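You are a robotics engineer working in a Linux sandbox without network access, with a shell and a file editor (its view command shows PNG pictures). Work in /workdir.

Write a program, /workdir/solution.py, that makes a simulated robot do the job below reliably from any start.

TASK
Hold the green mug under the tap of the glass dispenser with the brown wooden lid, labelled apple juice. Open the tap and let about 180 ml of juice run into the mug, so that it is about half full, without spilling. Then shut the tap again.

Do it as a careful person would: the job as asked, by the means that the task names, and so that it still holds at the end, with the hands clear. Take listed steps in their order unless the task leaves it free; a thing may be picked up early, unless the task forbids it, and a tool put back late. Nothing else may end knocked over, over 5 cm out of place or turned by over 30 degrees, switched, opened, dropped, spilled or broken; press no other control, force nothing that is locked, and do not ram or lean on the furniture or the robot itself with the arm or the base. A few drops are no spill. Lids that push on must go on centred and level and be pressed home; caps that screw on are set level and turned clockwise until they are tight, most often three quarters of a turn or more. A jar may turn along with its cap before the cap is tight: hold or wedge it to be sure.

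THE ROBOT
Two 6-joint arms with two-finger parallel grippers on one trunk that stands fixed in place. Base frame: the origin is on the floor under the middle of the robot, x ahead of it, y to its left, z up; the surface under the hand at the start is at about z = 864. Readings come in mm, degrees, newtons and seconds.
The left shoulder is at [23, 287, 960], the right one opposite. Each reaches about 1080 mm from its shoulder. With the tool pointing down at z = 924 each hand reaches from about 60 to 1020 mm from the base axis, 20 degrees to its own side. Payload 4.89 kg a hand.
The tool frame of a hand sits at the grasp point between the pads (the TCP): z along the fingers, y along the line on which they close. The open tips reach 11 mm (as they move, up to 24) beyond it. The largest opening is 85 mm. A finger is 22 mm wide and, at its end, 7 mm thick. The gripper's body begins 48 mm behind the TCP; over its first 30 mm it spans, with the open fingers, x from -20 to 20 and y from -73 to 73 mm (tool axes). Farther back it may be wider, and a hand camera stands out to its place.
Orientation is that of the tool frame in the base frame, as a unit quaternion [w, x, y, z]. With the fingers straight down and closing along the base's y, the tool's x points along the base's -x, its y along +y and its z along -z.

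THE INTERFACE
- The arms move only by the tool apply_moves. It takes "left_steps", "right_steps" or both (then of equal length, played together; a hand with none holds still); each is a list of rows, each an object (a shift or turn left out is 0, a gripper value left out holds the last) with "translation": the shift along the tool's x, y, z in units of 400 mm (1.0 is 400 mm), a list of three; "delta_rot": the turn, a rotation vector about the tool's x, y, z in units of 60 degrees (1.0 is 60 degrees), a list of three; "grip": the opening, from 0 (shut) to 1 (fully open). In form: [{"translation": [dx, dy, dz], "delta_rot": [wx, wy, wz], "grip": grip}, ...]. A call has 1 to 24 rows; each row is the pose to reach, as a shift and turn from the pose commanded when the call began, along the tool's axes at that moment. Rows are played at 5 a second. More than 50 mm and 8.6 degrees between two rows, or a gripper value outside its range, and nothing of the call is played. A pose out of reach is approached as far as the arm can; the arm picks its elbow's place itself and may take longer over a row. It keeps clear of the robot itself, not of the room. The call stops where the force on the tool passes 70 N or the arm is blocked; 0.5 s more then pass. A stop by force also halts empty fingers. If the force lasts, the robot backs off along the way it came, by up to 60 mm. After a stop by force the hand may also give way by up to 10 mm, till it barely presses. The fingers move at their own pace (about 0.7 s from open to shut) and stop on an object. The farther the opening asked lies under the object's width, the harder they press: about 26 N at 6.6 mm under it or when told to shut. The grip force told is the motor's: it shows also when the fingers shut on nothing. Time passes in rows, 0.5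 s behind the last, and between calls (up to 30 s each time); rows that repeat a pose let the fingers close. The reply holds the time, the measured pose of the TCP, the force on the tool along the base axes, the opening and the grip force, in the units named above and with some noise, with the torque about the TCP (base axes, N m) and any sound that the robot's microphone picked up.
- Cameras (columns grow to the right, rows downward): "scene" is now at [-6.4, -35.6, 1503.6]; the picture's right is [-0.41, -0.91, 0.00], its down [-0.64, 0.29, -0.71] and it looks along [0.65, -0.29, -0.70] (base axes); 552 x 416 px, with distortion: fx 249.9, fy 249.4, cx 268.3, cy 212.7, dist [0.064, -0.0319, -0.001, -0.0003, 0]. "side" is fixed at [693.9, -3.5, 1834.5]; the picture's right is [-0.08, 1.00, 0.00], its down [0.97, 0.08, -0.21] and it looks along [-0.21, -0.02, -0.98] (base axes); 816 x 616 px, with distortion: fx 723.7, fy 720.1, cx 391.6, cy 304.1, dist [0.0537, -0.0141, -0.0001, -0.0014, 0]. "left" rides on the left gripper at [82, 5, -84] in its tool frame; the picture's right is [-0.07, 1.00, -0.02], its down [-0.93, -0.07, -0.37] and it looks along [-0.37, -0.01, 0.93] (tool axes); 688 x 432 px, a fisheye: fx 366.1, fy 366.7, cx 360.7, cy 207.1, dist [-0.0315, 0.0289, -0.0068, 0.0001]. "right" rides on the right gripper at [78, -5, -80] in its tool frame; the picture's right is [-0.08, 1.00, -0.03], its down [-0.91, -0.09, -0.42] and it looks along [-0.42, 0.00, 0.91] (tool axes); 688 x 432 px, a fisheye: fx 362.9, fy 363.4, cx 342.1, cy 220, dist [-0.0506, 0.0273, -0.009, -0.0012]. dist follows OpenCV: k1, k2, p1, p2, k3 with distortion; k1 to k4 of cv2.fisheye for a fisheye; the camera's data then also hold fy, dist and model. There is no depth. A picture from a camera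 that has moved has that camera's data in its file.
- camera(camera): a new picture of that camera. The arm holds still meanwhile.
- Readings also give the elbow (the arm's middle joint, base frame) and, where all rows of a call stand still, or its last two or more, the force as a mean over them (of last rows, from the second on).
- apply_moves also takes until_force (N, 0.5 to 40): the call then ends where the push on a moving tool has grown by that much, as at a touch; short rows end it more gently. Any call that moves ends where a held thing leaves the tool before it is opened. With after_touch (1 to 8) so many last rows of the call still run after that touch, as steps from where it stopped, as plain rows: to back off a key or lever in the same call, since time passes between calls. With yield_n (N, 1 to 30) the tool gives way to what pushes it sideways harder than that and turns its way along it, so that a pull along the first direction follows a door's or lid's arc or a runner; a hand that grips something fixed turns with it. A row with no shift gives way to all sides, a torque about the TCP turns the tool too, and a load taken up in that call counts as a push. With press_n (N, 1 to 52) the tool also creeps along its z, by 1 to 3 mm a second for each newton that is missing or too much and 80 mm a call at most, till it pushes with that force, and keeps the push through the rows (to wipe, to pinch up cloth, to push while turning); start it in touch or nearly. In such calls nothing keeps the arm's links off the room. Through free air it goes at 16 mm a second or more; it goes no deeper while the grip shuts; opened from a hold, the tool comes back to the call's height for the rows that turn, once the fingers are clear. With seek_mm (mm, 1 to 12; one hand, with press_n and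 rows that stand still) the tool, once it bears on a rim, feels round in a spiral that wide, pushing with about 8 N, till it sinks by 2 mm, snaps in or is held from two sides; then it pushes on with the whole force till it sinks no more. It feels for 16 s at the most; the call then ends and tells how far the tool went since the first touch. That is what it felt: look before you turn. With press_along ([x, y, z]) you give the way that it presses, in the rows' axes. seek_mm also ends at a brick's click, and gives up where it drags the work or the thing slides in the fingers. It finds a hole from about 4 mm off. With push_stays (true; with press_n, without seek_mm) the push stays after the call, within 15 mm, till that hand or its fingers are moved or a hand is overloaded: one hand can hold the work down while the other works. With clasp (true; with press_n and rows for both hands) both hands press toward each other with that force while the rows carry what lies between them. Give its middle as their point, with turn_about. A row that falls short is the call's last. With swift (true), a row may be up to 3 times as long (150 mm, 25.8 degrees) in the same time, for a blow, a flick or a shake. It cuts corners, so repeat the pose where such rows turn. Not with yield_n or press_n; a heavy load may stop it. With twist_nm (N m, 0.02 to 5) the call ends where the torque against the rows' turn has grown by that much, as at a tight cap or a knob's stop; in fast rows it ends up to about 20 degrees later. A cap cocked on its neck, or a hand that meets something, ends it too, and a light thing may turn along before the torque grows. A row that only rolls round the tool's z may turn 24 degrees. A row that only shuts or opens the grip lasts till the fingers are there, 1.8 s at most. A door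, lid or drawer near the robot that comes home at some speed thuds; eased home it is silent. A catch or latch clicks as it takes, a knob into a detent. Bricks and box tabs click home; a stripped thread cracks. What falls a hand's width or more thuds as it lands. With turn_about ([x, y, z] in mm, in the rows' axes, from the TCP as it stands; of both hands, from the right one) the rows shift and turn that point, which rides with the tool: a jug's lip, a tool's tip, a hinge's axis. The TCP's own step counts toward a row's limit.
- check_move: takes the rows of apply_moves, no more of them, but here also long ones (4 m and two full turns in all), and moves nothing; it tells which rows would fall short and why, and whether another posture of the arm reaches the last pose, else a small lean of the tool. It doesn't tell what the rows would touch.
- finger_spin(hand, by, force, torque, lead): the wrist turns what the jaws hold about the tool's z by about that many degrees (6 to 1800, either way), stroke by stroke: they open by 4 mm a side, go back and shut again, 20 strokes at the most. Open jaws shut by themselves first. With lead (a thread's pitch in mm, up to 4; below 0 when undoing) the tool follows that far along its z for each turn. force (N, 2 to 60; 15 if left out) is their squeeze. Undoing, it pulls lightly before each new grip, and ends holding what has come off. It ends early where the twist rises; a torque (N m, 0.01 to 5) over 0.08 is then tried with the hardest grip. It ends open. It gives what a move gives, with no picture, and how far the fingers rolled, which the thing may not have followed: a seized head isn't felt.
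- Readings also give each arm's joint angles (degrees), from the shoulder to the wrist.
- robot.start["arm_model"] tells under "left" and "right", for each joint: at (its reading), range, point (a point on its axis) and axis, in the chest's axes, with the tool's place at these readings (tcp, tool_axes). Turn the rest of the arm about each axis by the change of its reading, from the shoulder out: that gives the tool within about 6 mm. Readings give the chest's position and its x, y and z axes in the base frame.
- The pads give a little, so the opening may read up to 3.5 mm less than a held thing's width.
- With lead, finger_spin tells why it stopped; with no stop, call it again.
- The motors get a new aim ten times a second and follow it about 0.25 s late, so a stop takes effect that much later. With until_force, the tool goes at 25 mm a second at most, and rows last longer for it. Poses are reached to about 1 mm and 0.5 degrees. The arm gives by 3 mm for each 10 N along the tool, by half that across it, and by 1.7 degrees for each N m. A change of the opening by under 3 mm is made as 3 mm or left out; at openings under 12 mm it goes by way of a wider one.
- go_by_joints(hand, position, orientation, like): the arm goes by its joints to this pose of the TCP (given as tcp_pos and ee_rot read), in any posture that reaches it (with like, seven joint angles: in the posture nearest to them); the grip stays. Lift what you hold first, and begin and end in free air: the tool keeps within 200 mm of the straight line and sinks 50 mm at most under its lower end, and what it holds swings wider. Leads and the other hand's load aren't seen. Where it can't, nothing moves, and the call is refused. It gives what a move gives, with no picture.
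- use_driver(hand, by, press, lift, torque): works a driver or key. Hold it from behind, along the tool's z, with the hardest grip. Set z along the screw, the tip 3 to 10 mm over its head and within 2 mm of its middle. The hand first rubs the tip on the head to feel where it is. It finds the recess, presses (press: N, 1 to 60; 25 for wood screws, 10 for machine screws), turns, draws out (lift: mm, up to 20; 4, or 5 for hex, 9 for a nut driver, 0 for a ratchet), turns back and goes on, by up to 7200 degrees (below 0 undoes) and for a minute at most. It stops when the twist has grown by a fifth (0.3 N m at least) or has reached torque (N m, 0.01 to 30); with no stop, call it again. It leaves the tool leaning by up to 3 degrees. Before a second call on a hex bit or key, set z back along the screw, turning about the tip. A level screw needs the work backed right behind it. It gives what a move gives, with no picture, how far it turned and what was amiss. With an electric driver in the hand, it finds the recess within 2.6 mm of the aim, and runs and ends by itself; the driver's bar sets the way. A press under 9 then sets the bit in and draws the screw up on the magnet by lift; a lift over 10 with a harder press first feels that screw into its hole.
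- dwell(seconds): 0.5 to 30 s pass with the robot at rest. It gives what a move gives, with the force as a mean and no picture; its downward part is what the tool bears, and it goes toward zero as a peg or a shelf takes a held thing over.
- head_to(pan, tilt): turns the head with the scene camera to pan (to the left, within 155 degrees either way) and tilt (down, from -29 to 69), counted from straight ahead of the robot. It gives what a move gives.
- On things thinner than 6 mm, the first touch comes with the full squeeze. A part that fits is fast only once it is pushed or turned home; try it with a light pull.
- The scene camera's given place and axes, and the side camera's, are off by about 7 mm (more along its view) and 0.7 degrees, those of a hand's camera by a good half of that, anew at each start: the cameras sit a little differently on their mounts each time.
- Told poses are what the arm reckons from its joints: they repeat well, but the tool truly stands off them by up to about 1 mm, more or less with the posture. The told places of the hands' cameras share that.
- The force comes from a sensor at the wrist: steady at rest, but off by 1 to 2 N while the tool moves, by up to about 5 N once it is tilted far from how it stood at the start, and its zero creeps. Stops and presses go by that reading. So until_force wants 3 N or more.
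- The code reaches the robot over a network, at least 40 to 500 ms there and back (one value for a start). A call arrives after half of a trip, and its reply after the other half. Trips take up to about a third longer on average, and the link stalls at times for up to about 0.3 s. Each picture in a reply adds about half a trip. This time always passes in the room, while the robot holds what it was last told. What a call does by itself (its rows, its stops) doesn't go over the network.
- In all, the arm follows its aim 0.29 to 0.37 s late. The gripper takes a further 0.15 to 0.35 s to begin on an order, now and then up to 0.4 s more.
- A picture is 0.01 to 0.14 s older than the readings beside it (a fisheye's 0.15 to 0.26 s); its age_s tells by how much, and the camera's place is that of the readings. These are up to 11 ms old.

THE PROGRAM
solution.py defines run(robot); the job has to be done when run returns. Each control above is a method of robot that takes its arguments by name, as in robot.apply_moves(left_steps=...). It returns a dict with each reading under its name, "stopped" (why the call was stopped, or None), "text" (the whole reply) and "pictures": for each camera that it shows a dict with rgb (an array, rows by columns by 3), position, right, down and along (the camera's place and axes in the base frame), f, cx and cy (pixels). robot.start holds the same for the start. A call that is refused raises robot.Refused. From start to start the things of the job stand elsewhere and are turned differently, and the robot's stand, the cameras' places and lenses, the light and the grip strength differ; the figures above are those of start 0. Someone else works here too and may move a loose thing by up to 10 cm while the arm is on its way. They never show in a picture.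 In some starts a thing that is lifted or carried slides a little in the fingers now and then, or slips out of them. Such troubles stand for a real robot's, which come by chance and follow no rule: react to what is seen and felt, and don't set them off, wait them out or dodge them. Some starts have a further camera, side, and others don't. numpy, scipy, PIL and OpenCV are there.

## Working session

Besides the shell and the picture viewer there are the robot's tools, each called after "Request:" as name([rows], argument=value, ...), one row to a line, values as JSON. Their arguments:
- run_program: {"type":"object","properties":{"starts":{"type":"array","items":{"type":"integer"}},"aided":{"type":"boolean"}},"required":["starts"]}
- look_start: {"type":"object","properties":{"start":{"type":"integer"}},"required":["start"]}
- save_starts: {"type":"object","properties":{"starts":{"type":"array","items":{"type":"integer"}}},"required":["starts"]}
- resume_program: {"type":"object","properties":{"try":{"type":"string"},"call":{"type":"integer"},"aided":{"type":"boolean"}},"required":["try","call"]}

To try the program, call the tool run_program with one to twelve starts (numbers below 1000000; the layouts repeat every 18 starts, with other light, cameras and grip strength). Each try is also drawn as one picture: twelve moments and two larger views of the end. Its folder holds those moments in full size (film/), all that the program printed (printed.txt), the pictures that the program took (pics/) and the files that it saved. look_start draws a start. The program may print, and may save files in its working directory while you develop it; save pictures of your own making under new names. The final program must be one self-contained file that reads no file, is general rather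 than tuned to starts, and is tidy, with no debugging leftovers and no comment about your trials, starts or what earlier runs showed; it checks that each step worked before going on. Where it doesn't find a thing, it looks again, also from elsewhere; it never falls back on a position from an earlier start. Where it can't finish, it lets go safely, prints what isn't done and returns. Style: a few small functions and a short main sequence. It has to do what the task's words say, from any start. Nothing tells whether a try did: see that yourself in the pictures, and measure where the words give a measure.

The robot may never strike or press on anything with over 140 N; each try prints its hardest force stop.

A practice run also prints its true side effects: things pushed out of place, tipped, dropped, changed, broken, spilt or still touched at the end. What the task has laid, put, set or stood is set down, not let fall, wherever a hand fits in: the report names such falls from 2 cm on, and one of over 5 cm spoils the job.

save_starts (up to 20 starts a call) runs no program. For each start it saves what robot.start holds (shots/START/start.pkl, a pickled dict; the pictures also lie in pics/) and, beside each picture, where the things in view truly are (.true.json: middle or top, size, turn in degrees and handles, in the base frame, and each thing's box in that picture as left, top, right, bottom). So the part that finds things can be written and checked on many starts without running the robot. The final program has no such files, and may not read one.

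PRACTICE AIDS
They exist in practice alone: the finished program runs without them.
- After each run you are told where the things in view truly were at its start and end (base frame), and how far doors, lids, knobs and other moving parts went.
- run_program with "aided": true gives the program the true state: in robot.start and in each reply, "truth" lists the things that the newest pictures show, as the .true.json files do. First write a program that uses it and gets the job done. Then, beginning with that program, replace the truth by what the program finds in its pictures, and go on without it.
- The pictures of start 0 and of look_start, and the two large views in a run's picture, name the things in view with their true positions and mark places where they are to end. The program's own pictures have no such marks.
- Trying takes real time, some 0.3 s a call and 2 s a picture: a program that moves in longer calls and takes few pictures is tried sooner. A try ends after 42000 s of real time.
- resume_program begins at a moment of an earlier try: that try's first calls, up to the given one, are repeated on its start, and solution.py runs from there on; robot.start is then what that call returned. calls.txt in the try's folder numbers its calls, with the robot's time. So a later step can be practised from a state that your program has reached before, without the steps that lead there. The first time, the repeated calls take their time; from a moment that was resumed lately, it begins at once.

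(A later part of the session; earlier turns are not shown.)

View /workdir/pics/m.png

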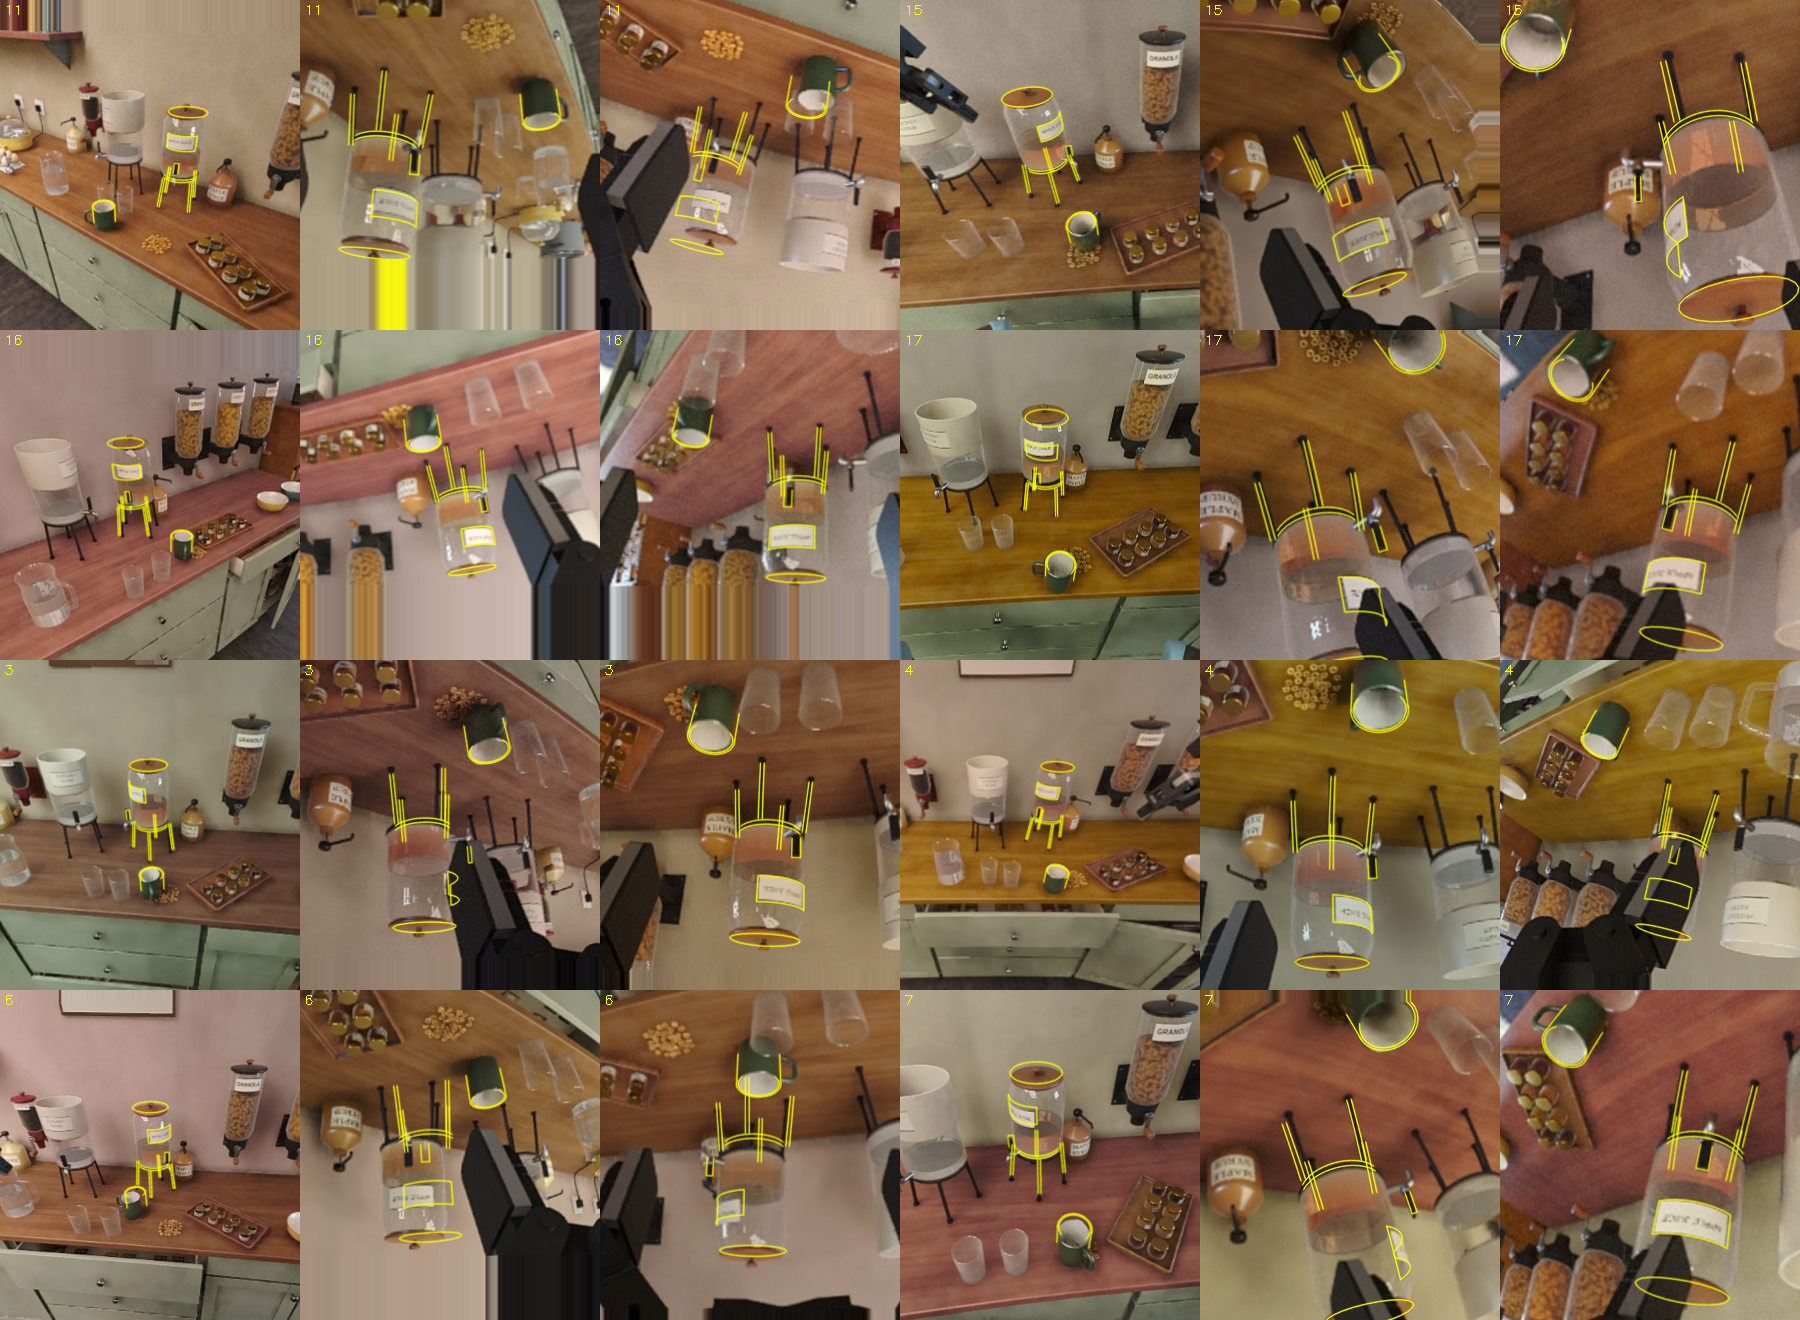

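```bash
cd /workdir && ls && cat p_vision.py
```

```text
dbg.py
e1.py
e2.py
e3.py
e4.py
e5.py
lib0.py
mont.py
p_vision.py
pics
runs
s2.py
shots
solution.py
start0
summ.py
t1.py
t2.py
t3.py
vis.py
"""Half fill the green mug at the apple juice dispenser: one hand holds the mug, the other works the tap.

Lengths are in mm, angles in degrees. The mug is told by the middle of its rim, the dispenser by
[x, y, z, yaw]: its axis at the height of the lever's pivot, and the way one faces to look at its tap.
"""
import cv2
import numpy as np
from scipy.optimize import differential_evolution
from scipy.spatial import cKDTree
from scipy.spatial.transform import Rotation

UP = np.array([0.0, 0.0, 1.0])
COUNTER_HEIGHT = 864
MUG_RADIUS, MUG_BORE, MUG_HEIGHT, MUG_DEPTH = 41, 37, 91, 83.5
PIVOT_OUT, PIVOT_HEIGHT, SPOUT_OUT = 105, 185, 121

# Tones, as weights on the logarithms of red, green and blue.
DARK, WHITE, GREY = np.array([-1.5, 0, 0]), np.array([0, 0.5, 1]), np.array([-2, 0, 0.7])
GREEN, BROWN = np.array([-3, 3, 0]), np.array([1.5, 0, -1.5])


class Trouble(Exception):
    """A step did not work."""


# ---------------------------------------------------------------- geometry

def heading(yaw):
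    yaw = np.radians(yaw)
    return np.stack([np.cos(yaw), np.sin(yaw), 0 * yaw], -1)


def bearing(vector):
    return np.degrees(np.arctan2(vector[..., 1], vector[..., 0]))


def norm(vector):
    return np.linalg.norm(vector, axis=-1)


def line(a, b, pieces=8):
    return a + (b - a) * np.linspace(0, 1, pieces + 1)[:, None]


def arc(centre, radius, middle=0, half=180, pieces=24):
    return centre + radius * heading(middle + np.linspace(-half, half, pieces + 1))


def on_dispenser(dispenser, out, up=0, around=0):
    """The point that lies so far from the dispenser's axis, above the pivot and round from the tap."""
    return dispenser[..., :3] - out * heading(dispenser[..., 3] + around) + up * UP


def legs(dispenser):
    return [(on_dispenser(dispenser, 89.5, -175, around), on_dispenser(dispenser, 74, -45, around))
            for around in (45, -45, 135, -135)]


# ---------------------------------------------------------------- seeing

class View:
    """A picture with its camera, in the base frame or in the frame given by origin and axes."""

    def __init__(self, picture, origin=0, axes=np.eye(3)):
        self.picture = picture
        self.eye = (np.array(picture["position"]) - origin) @ axes
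        self.axes = np.array([picture["right"], picture["down"], picture["along"]]) @ axes
        self.tones = np.log(cv2.GaussianBlur(picture["rgb"].astype(np.float32), (0, 0), 0.7) + 8)

    def pixels(self, points):
        x, y, z = np.moveaxis((points - self.eye) @ self.axes.T, -1, 0)
        lens, off_axis = self.picture, np.hypot(x, y) + 1e-9
        angle, terms = np.minimum(np.arctan2(off_axis, z), 1.3), lens["dist"]
        if lens["model"] != "fisheye":
            angle, terms = np.minimum(np.tan(angle), 1.7), terms[:2]
        scale = angle * np.polyval([*terms[::-1], 1], angle ** 2) / off_axis
        return np.stack([lens["cx"] + lens["f"] * x * scale, lens["cy"] + lens["fy"] * y * scale], -1)

    def at(self, pixels):
        """Log colours at these pixels, NaN outside the picture."""
        return cv2.remap(self.tones, pixels.astype(np.float32), None, cv2.INTER_LINEAR, borderValue=[np.nan] * 3)

    def contrast(self, curve, tone, width):
        """For each piece of a curve, from -1 to 1: how much more of the tone lies within width on its left."""
        pixels = self.pixels(curve)
        middle, left = (pixels[:, 1:] + pixels[:, :-1]) / 2, np.diff(pixels, axis=1)[..., ::-1] * [1, -1]
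        left /= norm(left)[..., None] + 1e-9
        width = width * self.picture["f"] / norm(curve[:, :1] - self.eye)[..., None]
        steps = [self.at(middle + left * np.minimum(gap, width)) - self.at(middle - left * gap)
                 for gap in (1.2, 1.5 + 0.3 * width, 1.5 + width)]
        return np.nan_to_num(np.tanh(np.array(steps) @ tone)).mean(0)


def match(outline, views, candidates):
    """How well the outline of each candidate lies on edges in the views, from -1 to 1."""
    candidates = np.atleast_2d(candidates)[:, None]
    return np.hstack([view.contrast(*edge) for view in views for edge in outline(candidates, view.eye)]).mean(1)


def fit(outline, views, guess, spread):
    """The values within guess +- spread whose outline matches the views best, and that match."""
    bounds = np.stack([np.subtract(guess, spread), np.add(guess, spread)], 1)
    best = differential_evolution(lambda values: -match(outline, views, values.T), bounds, x0=guess, seed=0,
                                  strategy="rand1bin", popsize=25, maxiter=200, tol=0.003, recombination=0.9,
                                  polish=False, vectorized=True, updating="deferred")
    return best.x, -best.fun


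def likely_places(outline, view, height, count=4):
    """The places at about this height that match an outline best."""
    grid = np.stack(np.meshgrid(np.arange(200, 1300, 8.0), np.arange(-800, 800, 8.0), height), -1).reshape(-1, 3)
    matches = match(outline, [view], grid)
    for _ in range(count):
        place = grid[matches.argmax()]
        matches[norm(grid - place) < 80] = -1
        yield place


def flanks(foot, top, radius, eye, pieces=8):
    """The two sides of a rod as seen from eye."""
    side = np.cross(top - foot, eye - foot)
    distance = (norm(side) / norm(top - foot))[..., None]
    side = side / norm(side)[..., None] * radius / np.sqrt(np.maximum(1 - (radius / distance) ** 2, 0.3))
    return [line(foot + side, top + side, pieces), line(top - side, foot - side, pieces)]


def finger_outline(shift, eye):
    """The open pads in the tool frame, for a camera that sits off its told place by shift."""
    pad = np.array([[-11, 42.5, -12], [-11, 42.5, 10], [11, 42.5, 10], [11, 49.5, 10], [11, 49.5, 2]])
    return [(line(a, b, int(norm(b - a) / 3)) - shift, GREY, 5)
            for corners in (pad[::-1], pad * [1, -1, 1]) for a, b in zip(corners, corners[1:])]


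def rim_outline(mug, eye):
    far_side = bearing(mug - eye)
    return [(arc(mug - UP, MUG_BORE + 1, far_side, 130, 20), WHITE, 8),
            (arc(mug, MUG_RADIUS + 0.4, far_side, 100, 16), GREEN, 2)]


def mug_outline(mug, eye):
    sides = flanks(mug - 75 * UP, mug - 5 * UP, MUG_RADIUS, eye, 6)
    return rim_outline(mug, eye) + [(side, (GREEN + DARK) / 2, 15) for side in sides]


def handle_outline(mug, yaw, eye):
    bow = [mug + out * heading(yaw[..., 0]) - down * UP for out, down in ((46, 16), (57, 17), (65, 27))]
    return [(side, GREEN, 5) for a, b in zip(bow, bow[1:]) for side in flanks(a, b, 5.5, eye, 4)]


def lid_outline(middle, eye):
    return [(arc(middle, 66), BROWN, 15)]


def lever_outline(dispenser, eye):
    askew = np.radians(bearing(on_dispenser(dispenser, PIVOT_OUT) - eye) - dispenser[..., 3])[..., None]
    half_width = 2 + 6.2 * abs(np.cos(askew)) + 1.7 * abs(np.sin(askew))
    right, left = flanks(on_dispenser(dispenser, PIVOT_OUT, 3), on_dispenser(dispenser, PIVOT_OUT, 43), half_width, eye, 16)
    return [(right, DARK, 6), (left, DARK, 6), (line(right[:, -1:], left[:, :1]), DARK, 6)]


def stand_outline(dispenser, eye):
    axis = dispenser[..., :3]
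    ring = arc(axis - 35 * UP, 71, bearing(eye - axis), 60, 16)
    return [(ring[:, ::-1], DARK, 4), (ring - 10 * UP, DARK, 4), *lever_outline(dispenser, eye),
            *[(side, DARK, 4) for leg in legs(dispenser) for side in flanks(*leg, 4, eye, 6)]]


def dispenser_outline(dispenser, eye):
    axis = dispenser[..., :3]
    label = arc(axis + 75 * UP, 75, dispenser[..., 3] + 180, 42, 8)
    label = np.hstack([label, label[:, -1:] + 25 * UP, label[:, ::-1] + 50 * UP, label[:, :1] + 25 * UP, label[:, :1]])
    return stand_outline(dispenser, eye) + lid_outline(axis + 182 * UP, eye) + [(label, 2 * WHITE, 12)]


def edge_outline(height, edge, eye):
    """The counter's front edge, given the way that leads across it and its distance from the robot."""
    middle, along = edge[..., 1:] * heading(edge[..., 0]) + height * UP, 700 * heading(edge[..., 0] - 90)
    return [(line(middle - along, middle + along, 40), -GREEN, 40)]
```

```bash
cd /workdir && cat lib0.py && echo ------- && cat e5.py && echo ------- && cat t3.py && echo ------ && cat dbg.py && echo ----- && cat mont.py && echo ---- && cat summ.py
```

```text
import pickle
import numpy as np, cv2
from scipy.spatial.transform import Rotation as Rot
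UP=np.array([0,0,1.])
def heading(a): return np.array([np.cos(np.radians(a)),np.sin(np.radians(a)),0.])
def aim(yaw,pitch,top=False):
    z=heading(yaw)*np.cos(np.radians(pitch))-UP*np.sin(np.radians(pitch))
    y=heading(yaw+90)*(-1 if top else 1)
    return np.column_stack([np.cross(y,z),y,z])
class Arm:
    def __init__(s,robot,name):
        s.robot,s.name=robot,name; s.last=robot.start; s.sync()
    def read(s,k): return np.array(s.last[f'{s.name}_{k}'])
    def sync(s):
        s.p=s.read('tcp_pos'); s.R=Rot.from_quat(np.roll(s.read('ee_rot'),-1)).as_matrix()
    def row(s,p,R,grip=None):
        r={'translation':(s.R.T@(p-s.p)/400).tolist(),'delta_rot':(Rot.from_matrix(s.R.T@R).as_rotvec(degrees=True)/60).tolist()}
        if grip is not None: r['grip']=grip/85
        return r
    def play(s,poses,grip=None,**kw):
        for i in range(0,len(poses),24):
            ch=poses[i:i+24]
            s.last=s.robot.apply_moves(**{s.name+'_steps':[s.row(p,R,grip) for p,R in ch]},**kw)
            s.p,s.R=ch[-1]
            if s.last['stopped']:
                print('STOP',s.name,s.last['stopped']); s.sync(); return False
        return True
    def move(s,p,R=None,grip=None,step=35,**kw):
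        p=np.array(p,float); R=s.R if R is None else R
        rv=Rot.from_matrix(s.R.T@R).as_rotvec()
        n=int(max(np.linalg.norm(p-s.p)/step,np.degrees(np.linalg.norm(rv))/8))+1
        return s.play([(s.p+(p-s.p)*t,s.R@Rot.from_rotvec(rv*t).as_matrix()) for t in np.arange(1,n+1)/n],grip,**kw)
    def joints(s,p,R,like=None):
        kw={} if like is None else {'like':list(like)}
        s.last=s.robot.go_by_joints(hand=s.name,position=list(map(float,p)),orientation=np.roll(Rot.from_matrix(R).as_quat(),1).tolist(),**kw)
        s.p,s.R=np.array(p,float),R
    def tell(s,tag=''):
        print(tag,s.name,'t',s.last['clock'],'cmd',s.p.round(1),'at',s.read('tcp_pos'),'F',s.read('contact_force'),'T',s.read('ft_torque'),'w',s.read('gripper_width'),s.read('grasp_force'),'q',s.read('joint angles'))
def snap(robot,cam,tag):
    r=robot.camera(camera=cam); pickle.dump(r,open(f'{tag}.pkl','wb')); return r
def truth(r,name):
    return next((t for t in r.get('truth',[]) if t['name']==name),None)
import builtins
np.set_printoptions(suppress=True,linewidth=200)
def print(*a):
    with open('log.txt','a') as f: builtins.print(*a,file=f)
-------
def run(robot):
    out={}
    for n,s in (('left',1),('right',-1)):
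        a=Arm(robot,n); a.move([min(a.p[0],380),a.p[1],1320]); a.move([380,320*s,1320],aim(-20*s,62)); a.tell(); out[n]=(robot.camera(camera=n)['pictures'][n],a.last)
    r=robot.head_to(pan=0,tilt=40); print(list(r['pictures']))
    out['scene']=(robot.camera(camera='scene')['pictures']['scene'],None)
    pickle.dump(out,open('survey.pkl','wb'))
-------
from p_vision import *; from dbg import *; from summ import things
import glob,time,os,sys
def true_mug(s):
    m=next(t for t in things(s%18) if t['name']=='mug'); return np.array(m['centre'])-Rotation.from_euler('z',m['yaw'],degrees=True).apply([13,-4,0])+[0,0,45], m['yaw']-35
def true_tap(s):
    for k in (s%18,s%18+18):
        for t in things(k):
            if t['name']=='juice dispenser tap':
                y=bearing(np.array(t['axis']))+90; y=(y+180)%360-180; return np.array([*(t['pivot']+105*heading(y)),y])
def find(views):
    ms=sorted((fit(mug_outline,views,p,[40,40,30]) for p in likely_places(mug_outline,views[0],COUNTER_HEIGHT+MUG_HEIGHT)),key=lambda r:-r[1])
    mug=ms[0][0]; top=mug[2]-MUG_HEIGHT if len(views)>1 else 860
    e=fit(lambda v,eye:edge_outline(top,v,eye),views[:1],[0,400],[70,350])
    ds=sorted((fit(dispenser_outline,views,[*(p-182*UP),e[0][0]],[50,30,15,80]) for p in likely_places(lid_outline,views[0],top+PIVOT_HEIGHT+182)),key=lambda r:-r[1])
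    return ms,ds,e
if __name__=='__main__':
  ims=[];names=[]
  if sys.argv[1]=='s': data=[(int(f.split('start')[1].split('/')[0]),[View(v[0]) for v in list(pickle.load(open(f,'rb')).values())[::-1]]) for f in sorted(glob.glob('runs/008*/survey.pkl'))]
  else: data=[(s,[View(pickle.load(open(f'shots/{s}/start.pkl','rb'))['pictures']['scene'])]) for s in sorted(map(int,os.listdir('shots')))]
  for s,views in data:
    t=time.time(); ms,ds,e=find(views); tt=true_tap(s)
    print(s,'mug',(ms[0][0]-true_mug(s)[0]).round(),np.array([m[1] for m in ms[:2]]),'disp',(ds[0][0]-(0 if tt is None else tt)).round(),np.array([m[1] for m in ds[:2]]),'edge',e[0].round(),round(e[1],2),round(time.time()-t,1))
    for v in views: ims.append(draw(v,dispenser_outline(ds[0][0][None,None],v.eye)+mug_outline(ms[0][0][None,None],v.eye),sc=1,gam=.8,crop=(300,330)));names.append(s)
  mont(ims[:24],6,names=names)
------
import cv2,numpy as np,pickle
from mont import mont
from scipy.spatial.transform import Rotation
np.set_printoptions(suppress=True,linewidth=200,precision=2)
def draw(view,edges,sc=2,gam=.55,crop=None):
    im=cv2.resize((255*(view.picture['rgb'][:,:,::-1]/255.)**gam).astype(np.uint8),None,fx=sc,fy=sc,interpolation=cv2.INTER_CUBIC)
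    allp=[]
    for e in edges:
        p=(view.pixels(e[0]).reshape(-1,2)+.5)*sc-.5; allp.append(p)
        cv2.polylines(im,[np.round(p*16).astype(np.int32)],False,(0,255,255),1,cv2.LINE_AA,4)
    if crop:
        p=np.vstack(allp); c=(p.max(0)+p.min(0))/2
        im=cv2.getRectSubPix(im,crop,tuple(map(float,c)))
    return im
def pose(r,h): return np.array(r[h+'_tcp_pos']),Rotation.from_quat(np.roll(r[h+'_ee_rot'],-1)).as_matrix()
def handpose(start,h,pic):
    p,R=pose(start,h); c=start['pictures'][h]; A0=np.array([c['right'],c['down'],c['along']]).T; A=np.array([pic['right'],pic['down'],pic['along']]).T
    Q=A@A0.T; return pic['position']+Q@(p-c['position']),Q@R
-----
import sys,cv2,numpy as np
def mont(ims,cols=2,out='pics/m.png',names=None):
    h=max(i.shape[0] for i in ims); w=max(i.shape[1] for i in ims)
    rows=-(-len(ims)//cols); M=np.zeros((rows*h,cols*w,3),np.uint8)
    for k,i in enumerate(ims):
        y,x=k//cols*h,k%cols*w; M[y:y+i.shape[0],x:x+i.shape[1]]=i
        if names: cv2.putText(M,str(names[k]),(x+4,y+14),0,.45,(0,255,255),1)
    cv2.imwrite(out,M)
if __name__=='__main__':
    fs=sys.argv[3:]; sc=float(sys.argv[2])
    mont([cv2.resize(cv2.imread(f),None,fx=sc,fy=sc,interpolation=cv2.INTER_AREA if sc<1 else cv2.INTER_CUBIC) for f in fs],int(sys.argv[1]),names=[f.replace('runs/','').replace('/pics','') for f in fs])
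----
import pickle,json,glob,sys,numpy as np,cv2
def things(s):
    T={}
    for f in glob.glob(f'shots/{s}/pics/*.true.json'):
        for t in json.load(open(f))['things']:
            T[(t['name'],tuple(t['centre']))]=t
    return list(T.values())
if __name__=='__main__':
  ims=[]
  for s in range(18):
    d=pickle.load(open(f'shots/{s}/start.pkl','rb'))
    print('==',s,list(d['pictures']),d['left_tcp_pos'],d['right_tcp_pos'],d['head pan, tilt'],d['chest position'])
    for t in sorted(things(s),key=lambda t:t['name']):
        if t['name'].startswith('mini') or 'upper' in t['name'] or 'crank' in t['name']: continue
        print('   ',t['name'],t['centre'],t.get('size',''),t.get('yaw',''),t.get('foot_top_z',''),t.get('handles',''),t.get('pivot',''),t.get('axis',''),t.get('now',''),t.get('shut_open',''))
    im=d['pictures']['scene']['rgb'][:,:,::-1].copy(); cv2.putText(im,str(s),(5,25),0,1,(0,255,255),2); ims.append(cv2.resize(im,(552,416)))
  for k in range(2):
    cv2.imwrite(f'pics/all{k}.png',np.vstack([np.hstack(ims[k*9+i*3:k*9+i*3+3]) for i in range(3)]))
```

View /workdir/pics/all0.png

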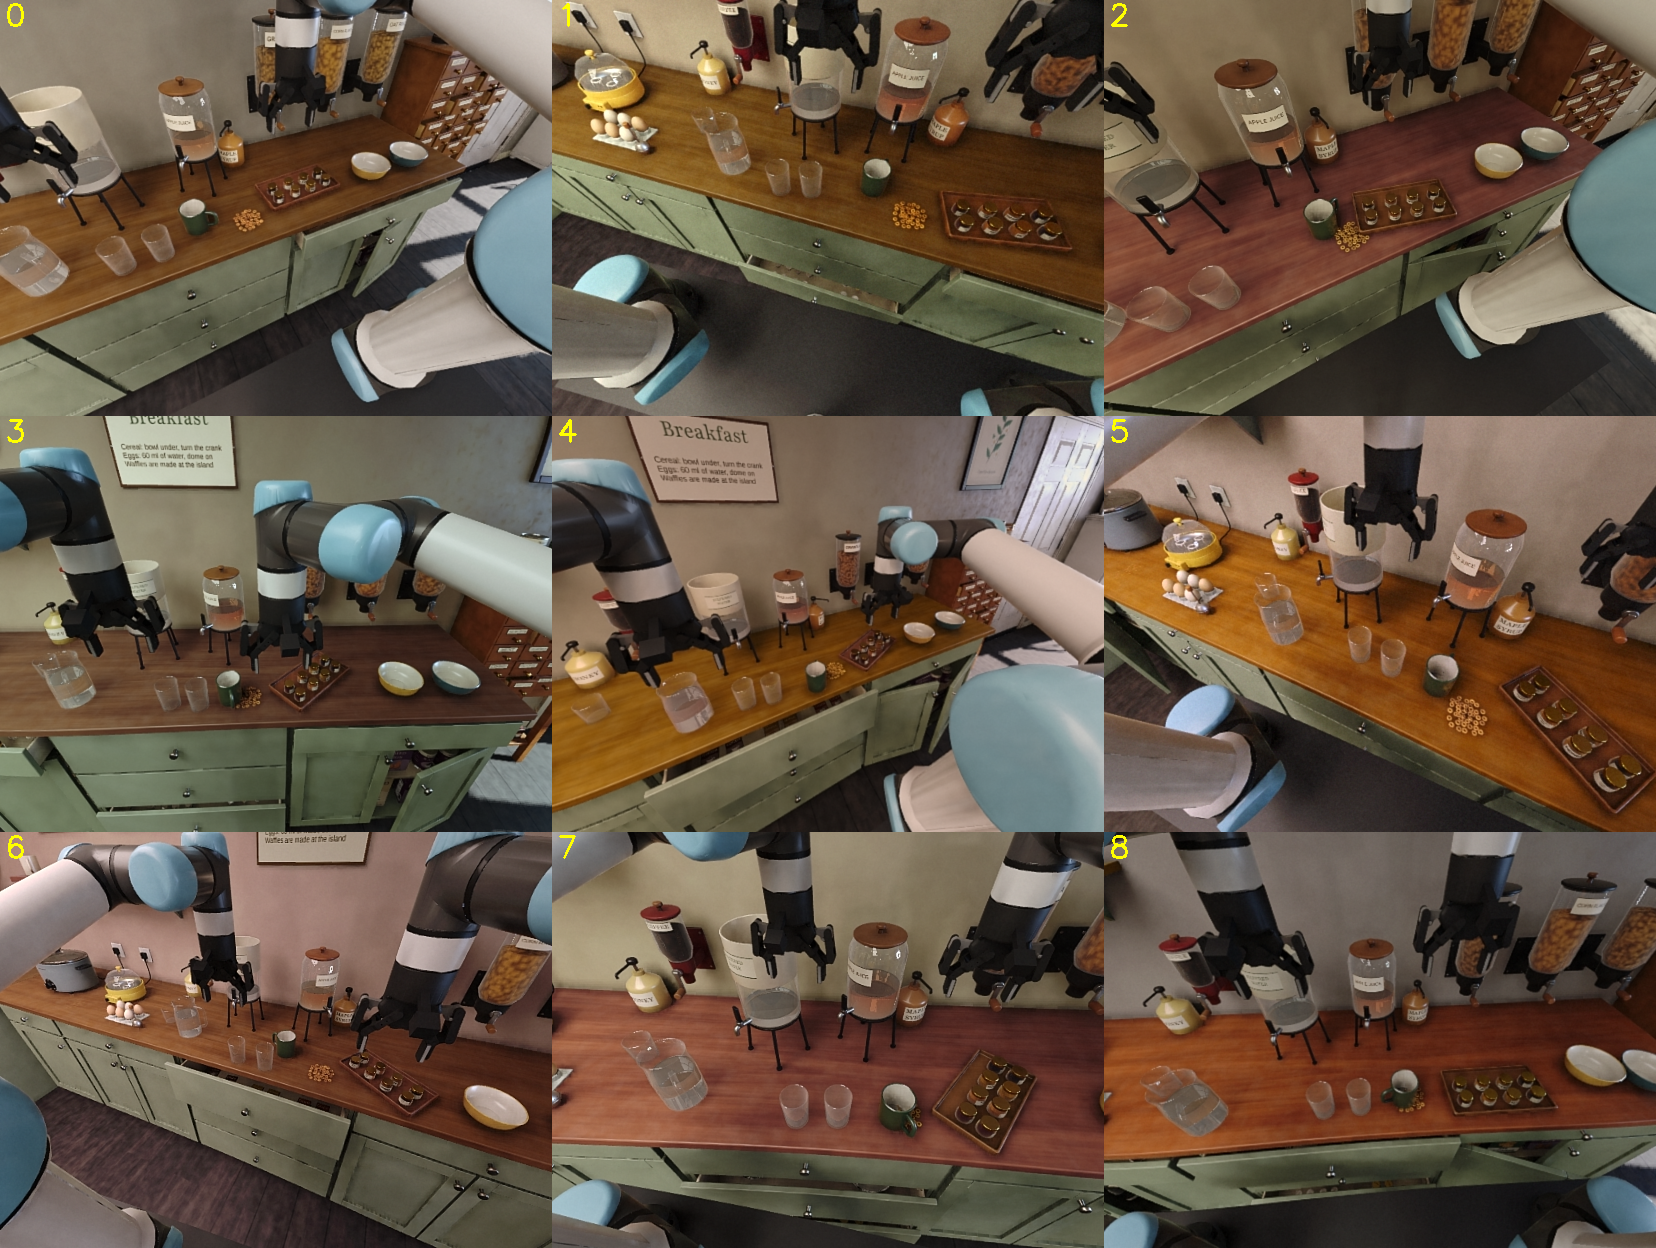

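View /workdir/pics/all1.png

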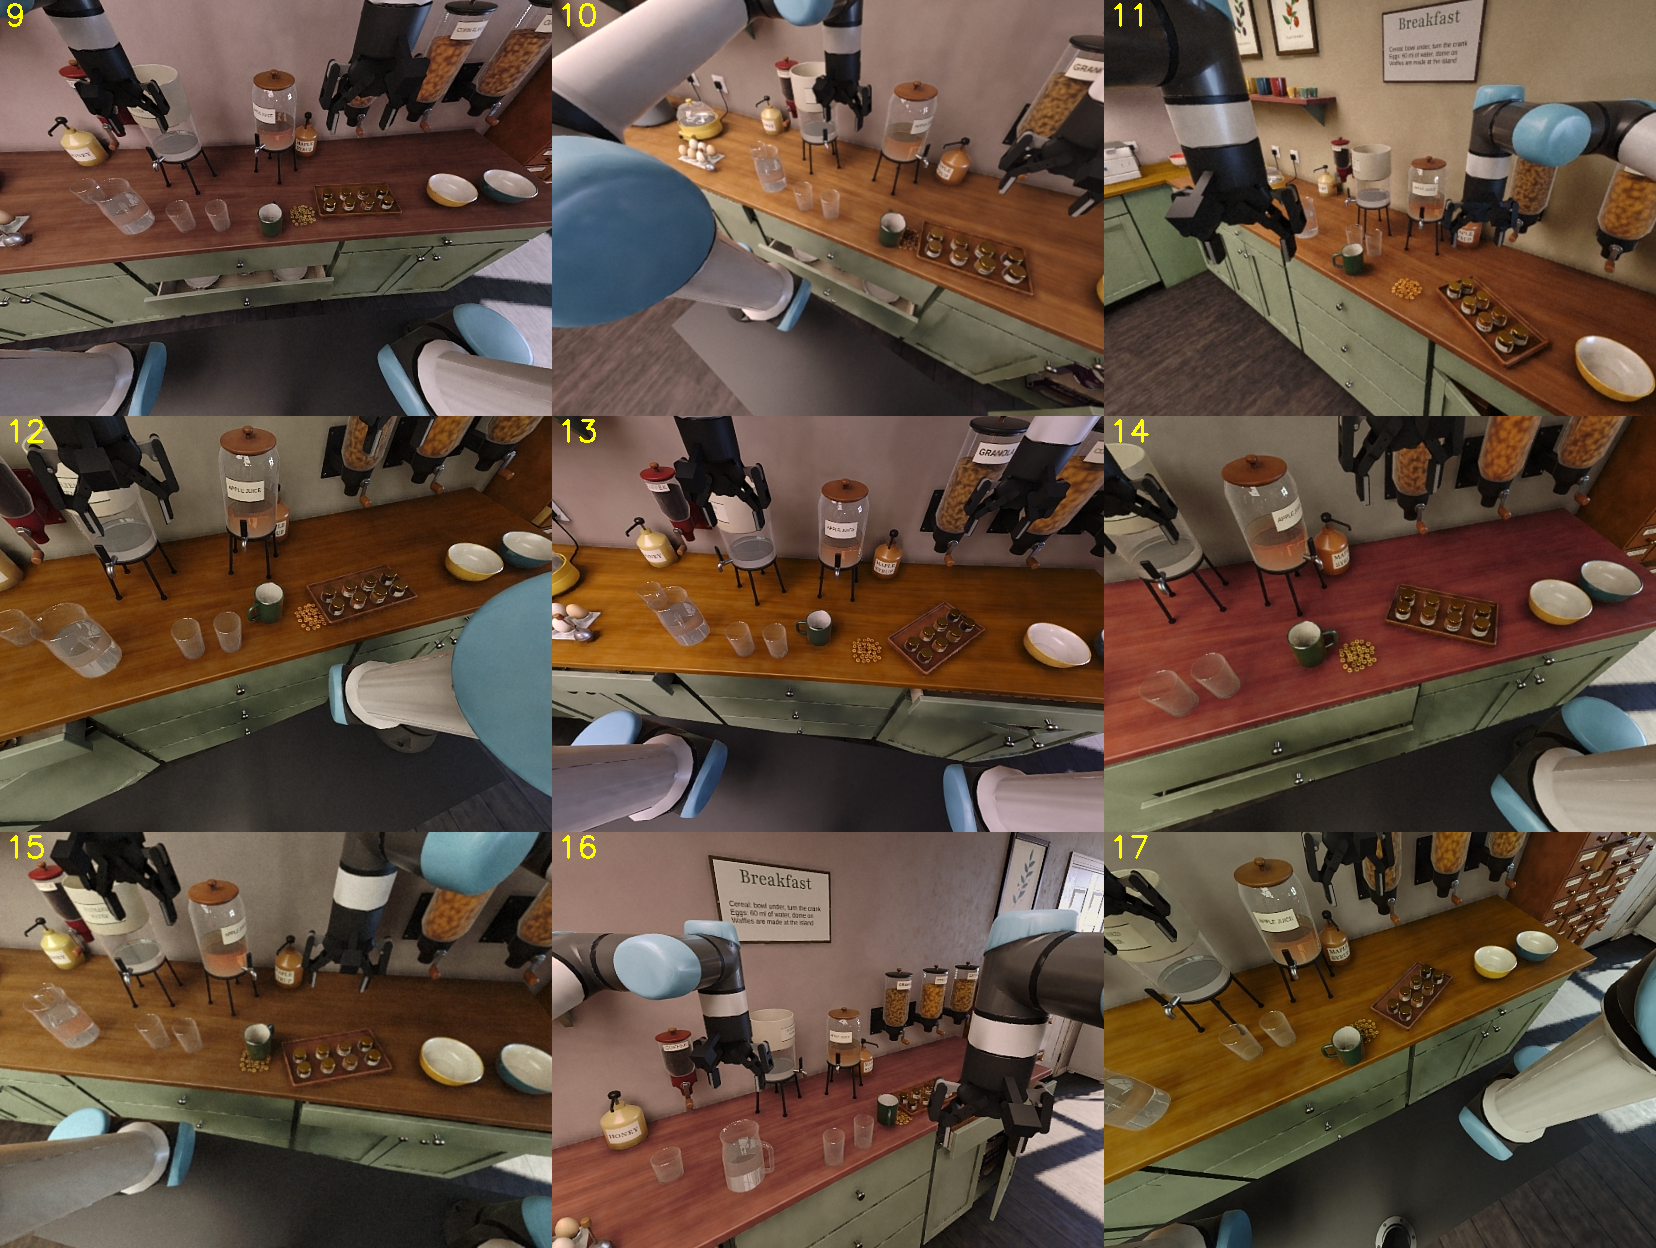

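```bash
cd /workdir && cat e4.py && echo ---- && cat e3.py && ls runs
```

```text
def run(robot):
    L,R=Arm(robot,'left'),Arm(robot,'right')
    def dw(t,tag):
        r=robot.dwell(seconds=t); print(tag,r['clock'],'RF',r.get('right_mean force'),r['right_gripper_width'],r['right_grasp_force'],r['right_tcp_pos'],[ (truth(r,'mug') or {}).get(k) for k in ('centre','tilt','yaw')]);return r
    L.move([350,350,1280],aim(0,90))
    for grip,dest in ((76,[560,0]),(70,[460,80]),(0,[560,0])):
        m=truth(dw(.5,'start'),'mug'); mug=np.array(m['centre'])-Rot.from_euler('z',m['yaw'],degrees=True).apply([13,-4,0])+[0,0,46]
        G=aim(60,40); g=mug-[0,0,23]
        R.move(g-G[:,2]*70+[0,0,60],G); R.move(g-G[:,2]*60); 
        R.move(g,until_force=5); dw(1,'open')
        R.move(g,grip=grip); dw(1,f'shut{grip}')
        for h in (10,20,30): R.move(g+[0,0,h],step=5); dw(1,'lift')
        p0=R.p; p1=np.array([*dest,g[2]+30])
        for t in (.33,.66,1):
            R.move(p0+(p1-p0)*t,step=12); dw(1,'carry')
        R.move(R.p-[0,0,35],until_force=3); R.move(R.p,grip=85); R.move(R.p-R.R[:,2]*60); 
----
np.set_printoptions(suppress=True,linewidth=200)
def run(robot):
    L,R=Arm(robot,'left'),Arm(robot,'right')
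    def dw(t,tag):
        r=robot.dwell(seconds=t); print(tag,r['clock'],'RF',r.get('right_mean force'),r['right_gripper_width'],r['right_grasp_force'],r['right_tcp_pos'],'LF',r.get('left_mean force'),r['left_gripper_width'],r['left_grasp_force'],(truth(r,'juice dispenser tap') or {}).get('now'),[ (truth(r,'mug') or {}).get(k) for k in ('centre','tilt')]);return r
    mug=np.array([459.3,81.5,944.]); piv=np.array([610,43,1037.])
    L.move([350,350,1280],aim(0,90))
    G=aim(60,40); g=mug-[0,0,22]
    R.move(g-G[:,2]*70+[0,0,60],G); R.move(g-G[:,2]*60); 
    R.move(g,until_force=5); dw(2,'open')
    R.move(g,grip=0); dw(2,'shut')
    R.move(g+[0,0,20],step=5); dw(2,'lift'); dw(4,'lift')
    p0=R.p; p1=np.array([592,38,g[2]+20])
    for t in (.25,.5,.75,1):
        R.move(p0+(p1-p0)*t,aim(60+10*t,40),step=12); dw(1,'carry')
    T=aim(0,70); t=piv+[0,0,35]
    L.move(t-T[:,2]*60+[-60,0,60],T,grip=40); L.move(t+[-40,0,20]); snap(robot,'left','d'); dw(2,'look')
    T=aim(0,60)
    L.move(t,T,until_force=5); dw(2,'pre')
    L.move(t,grip=14); dw(2,'pinch'); dw(2,'pinch')
    def turn(a0,a1):
        Qs=[Rot.from_rotvec([0,-a,0],degrees=True).as_matrix() for a in np.linspace(a0,a1,int(abs(a1-a0)/8)+2)[1:]]; L.play([(piv+Q@(t-piv),Q@T) for Q in Qs])
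    for k in range(2):
        turn(0,40)
        for i in range(3): dw(2,'flow')
        turn(40,0); dw(2,'closed')
        L.move(t,grip=40); dw(2,'free'); L.move(t+[-35,0,10],aim(0,80)); snap(robot,'left',f'z{k}'); dw(2,'free')
        if k==0: L.move(t,T); L.move(t,grip=14)
    R.move(R.p-[0,0,25],until_force=6); R.tell('down'); dw(2,'down');R.move(R.p,grip=85); dw(2,'open'); R.move(R.p-R.R[:,2]*120); 
    L.move(t+[-35,0,0],aim(0,85)); snap(robot,'left',f'z3')
003_start16
004_start13
005_start13
006_start13
006_start31
006_start49
007_start13
007_start31
008_start11
008_start15
008_start16
008_start17
008_start3
008_start4
008_start6
008_start7
```

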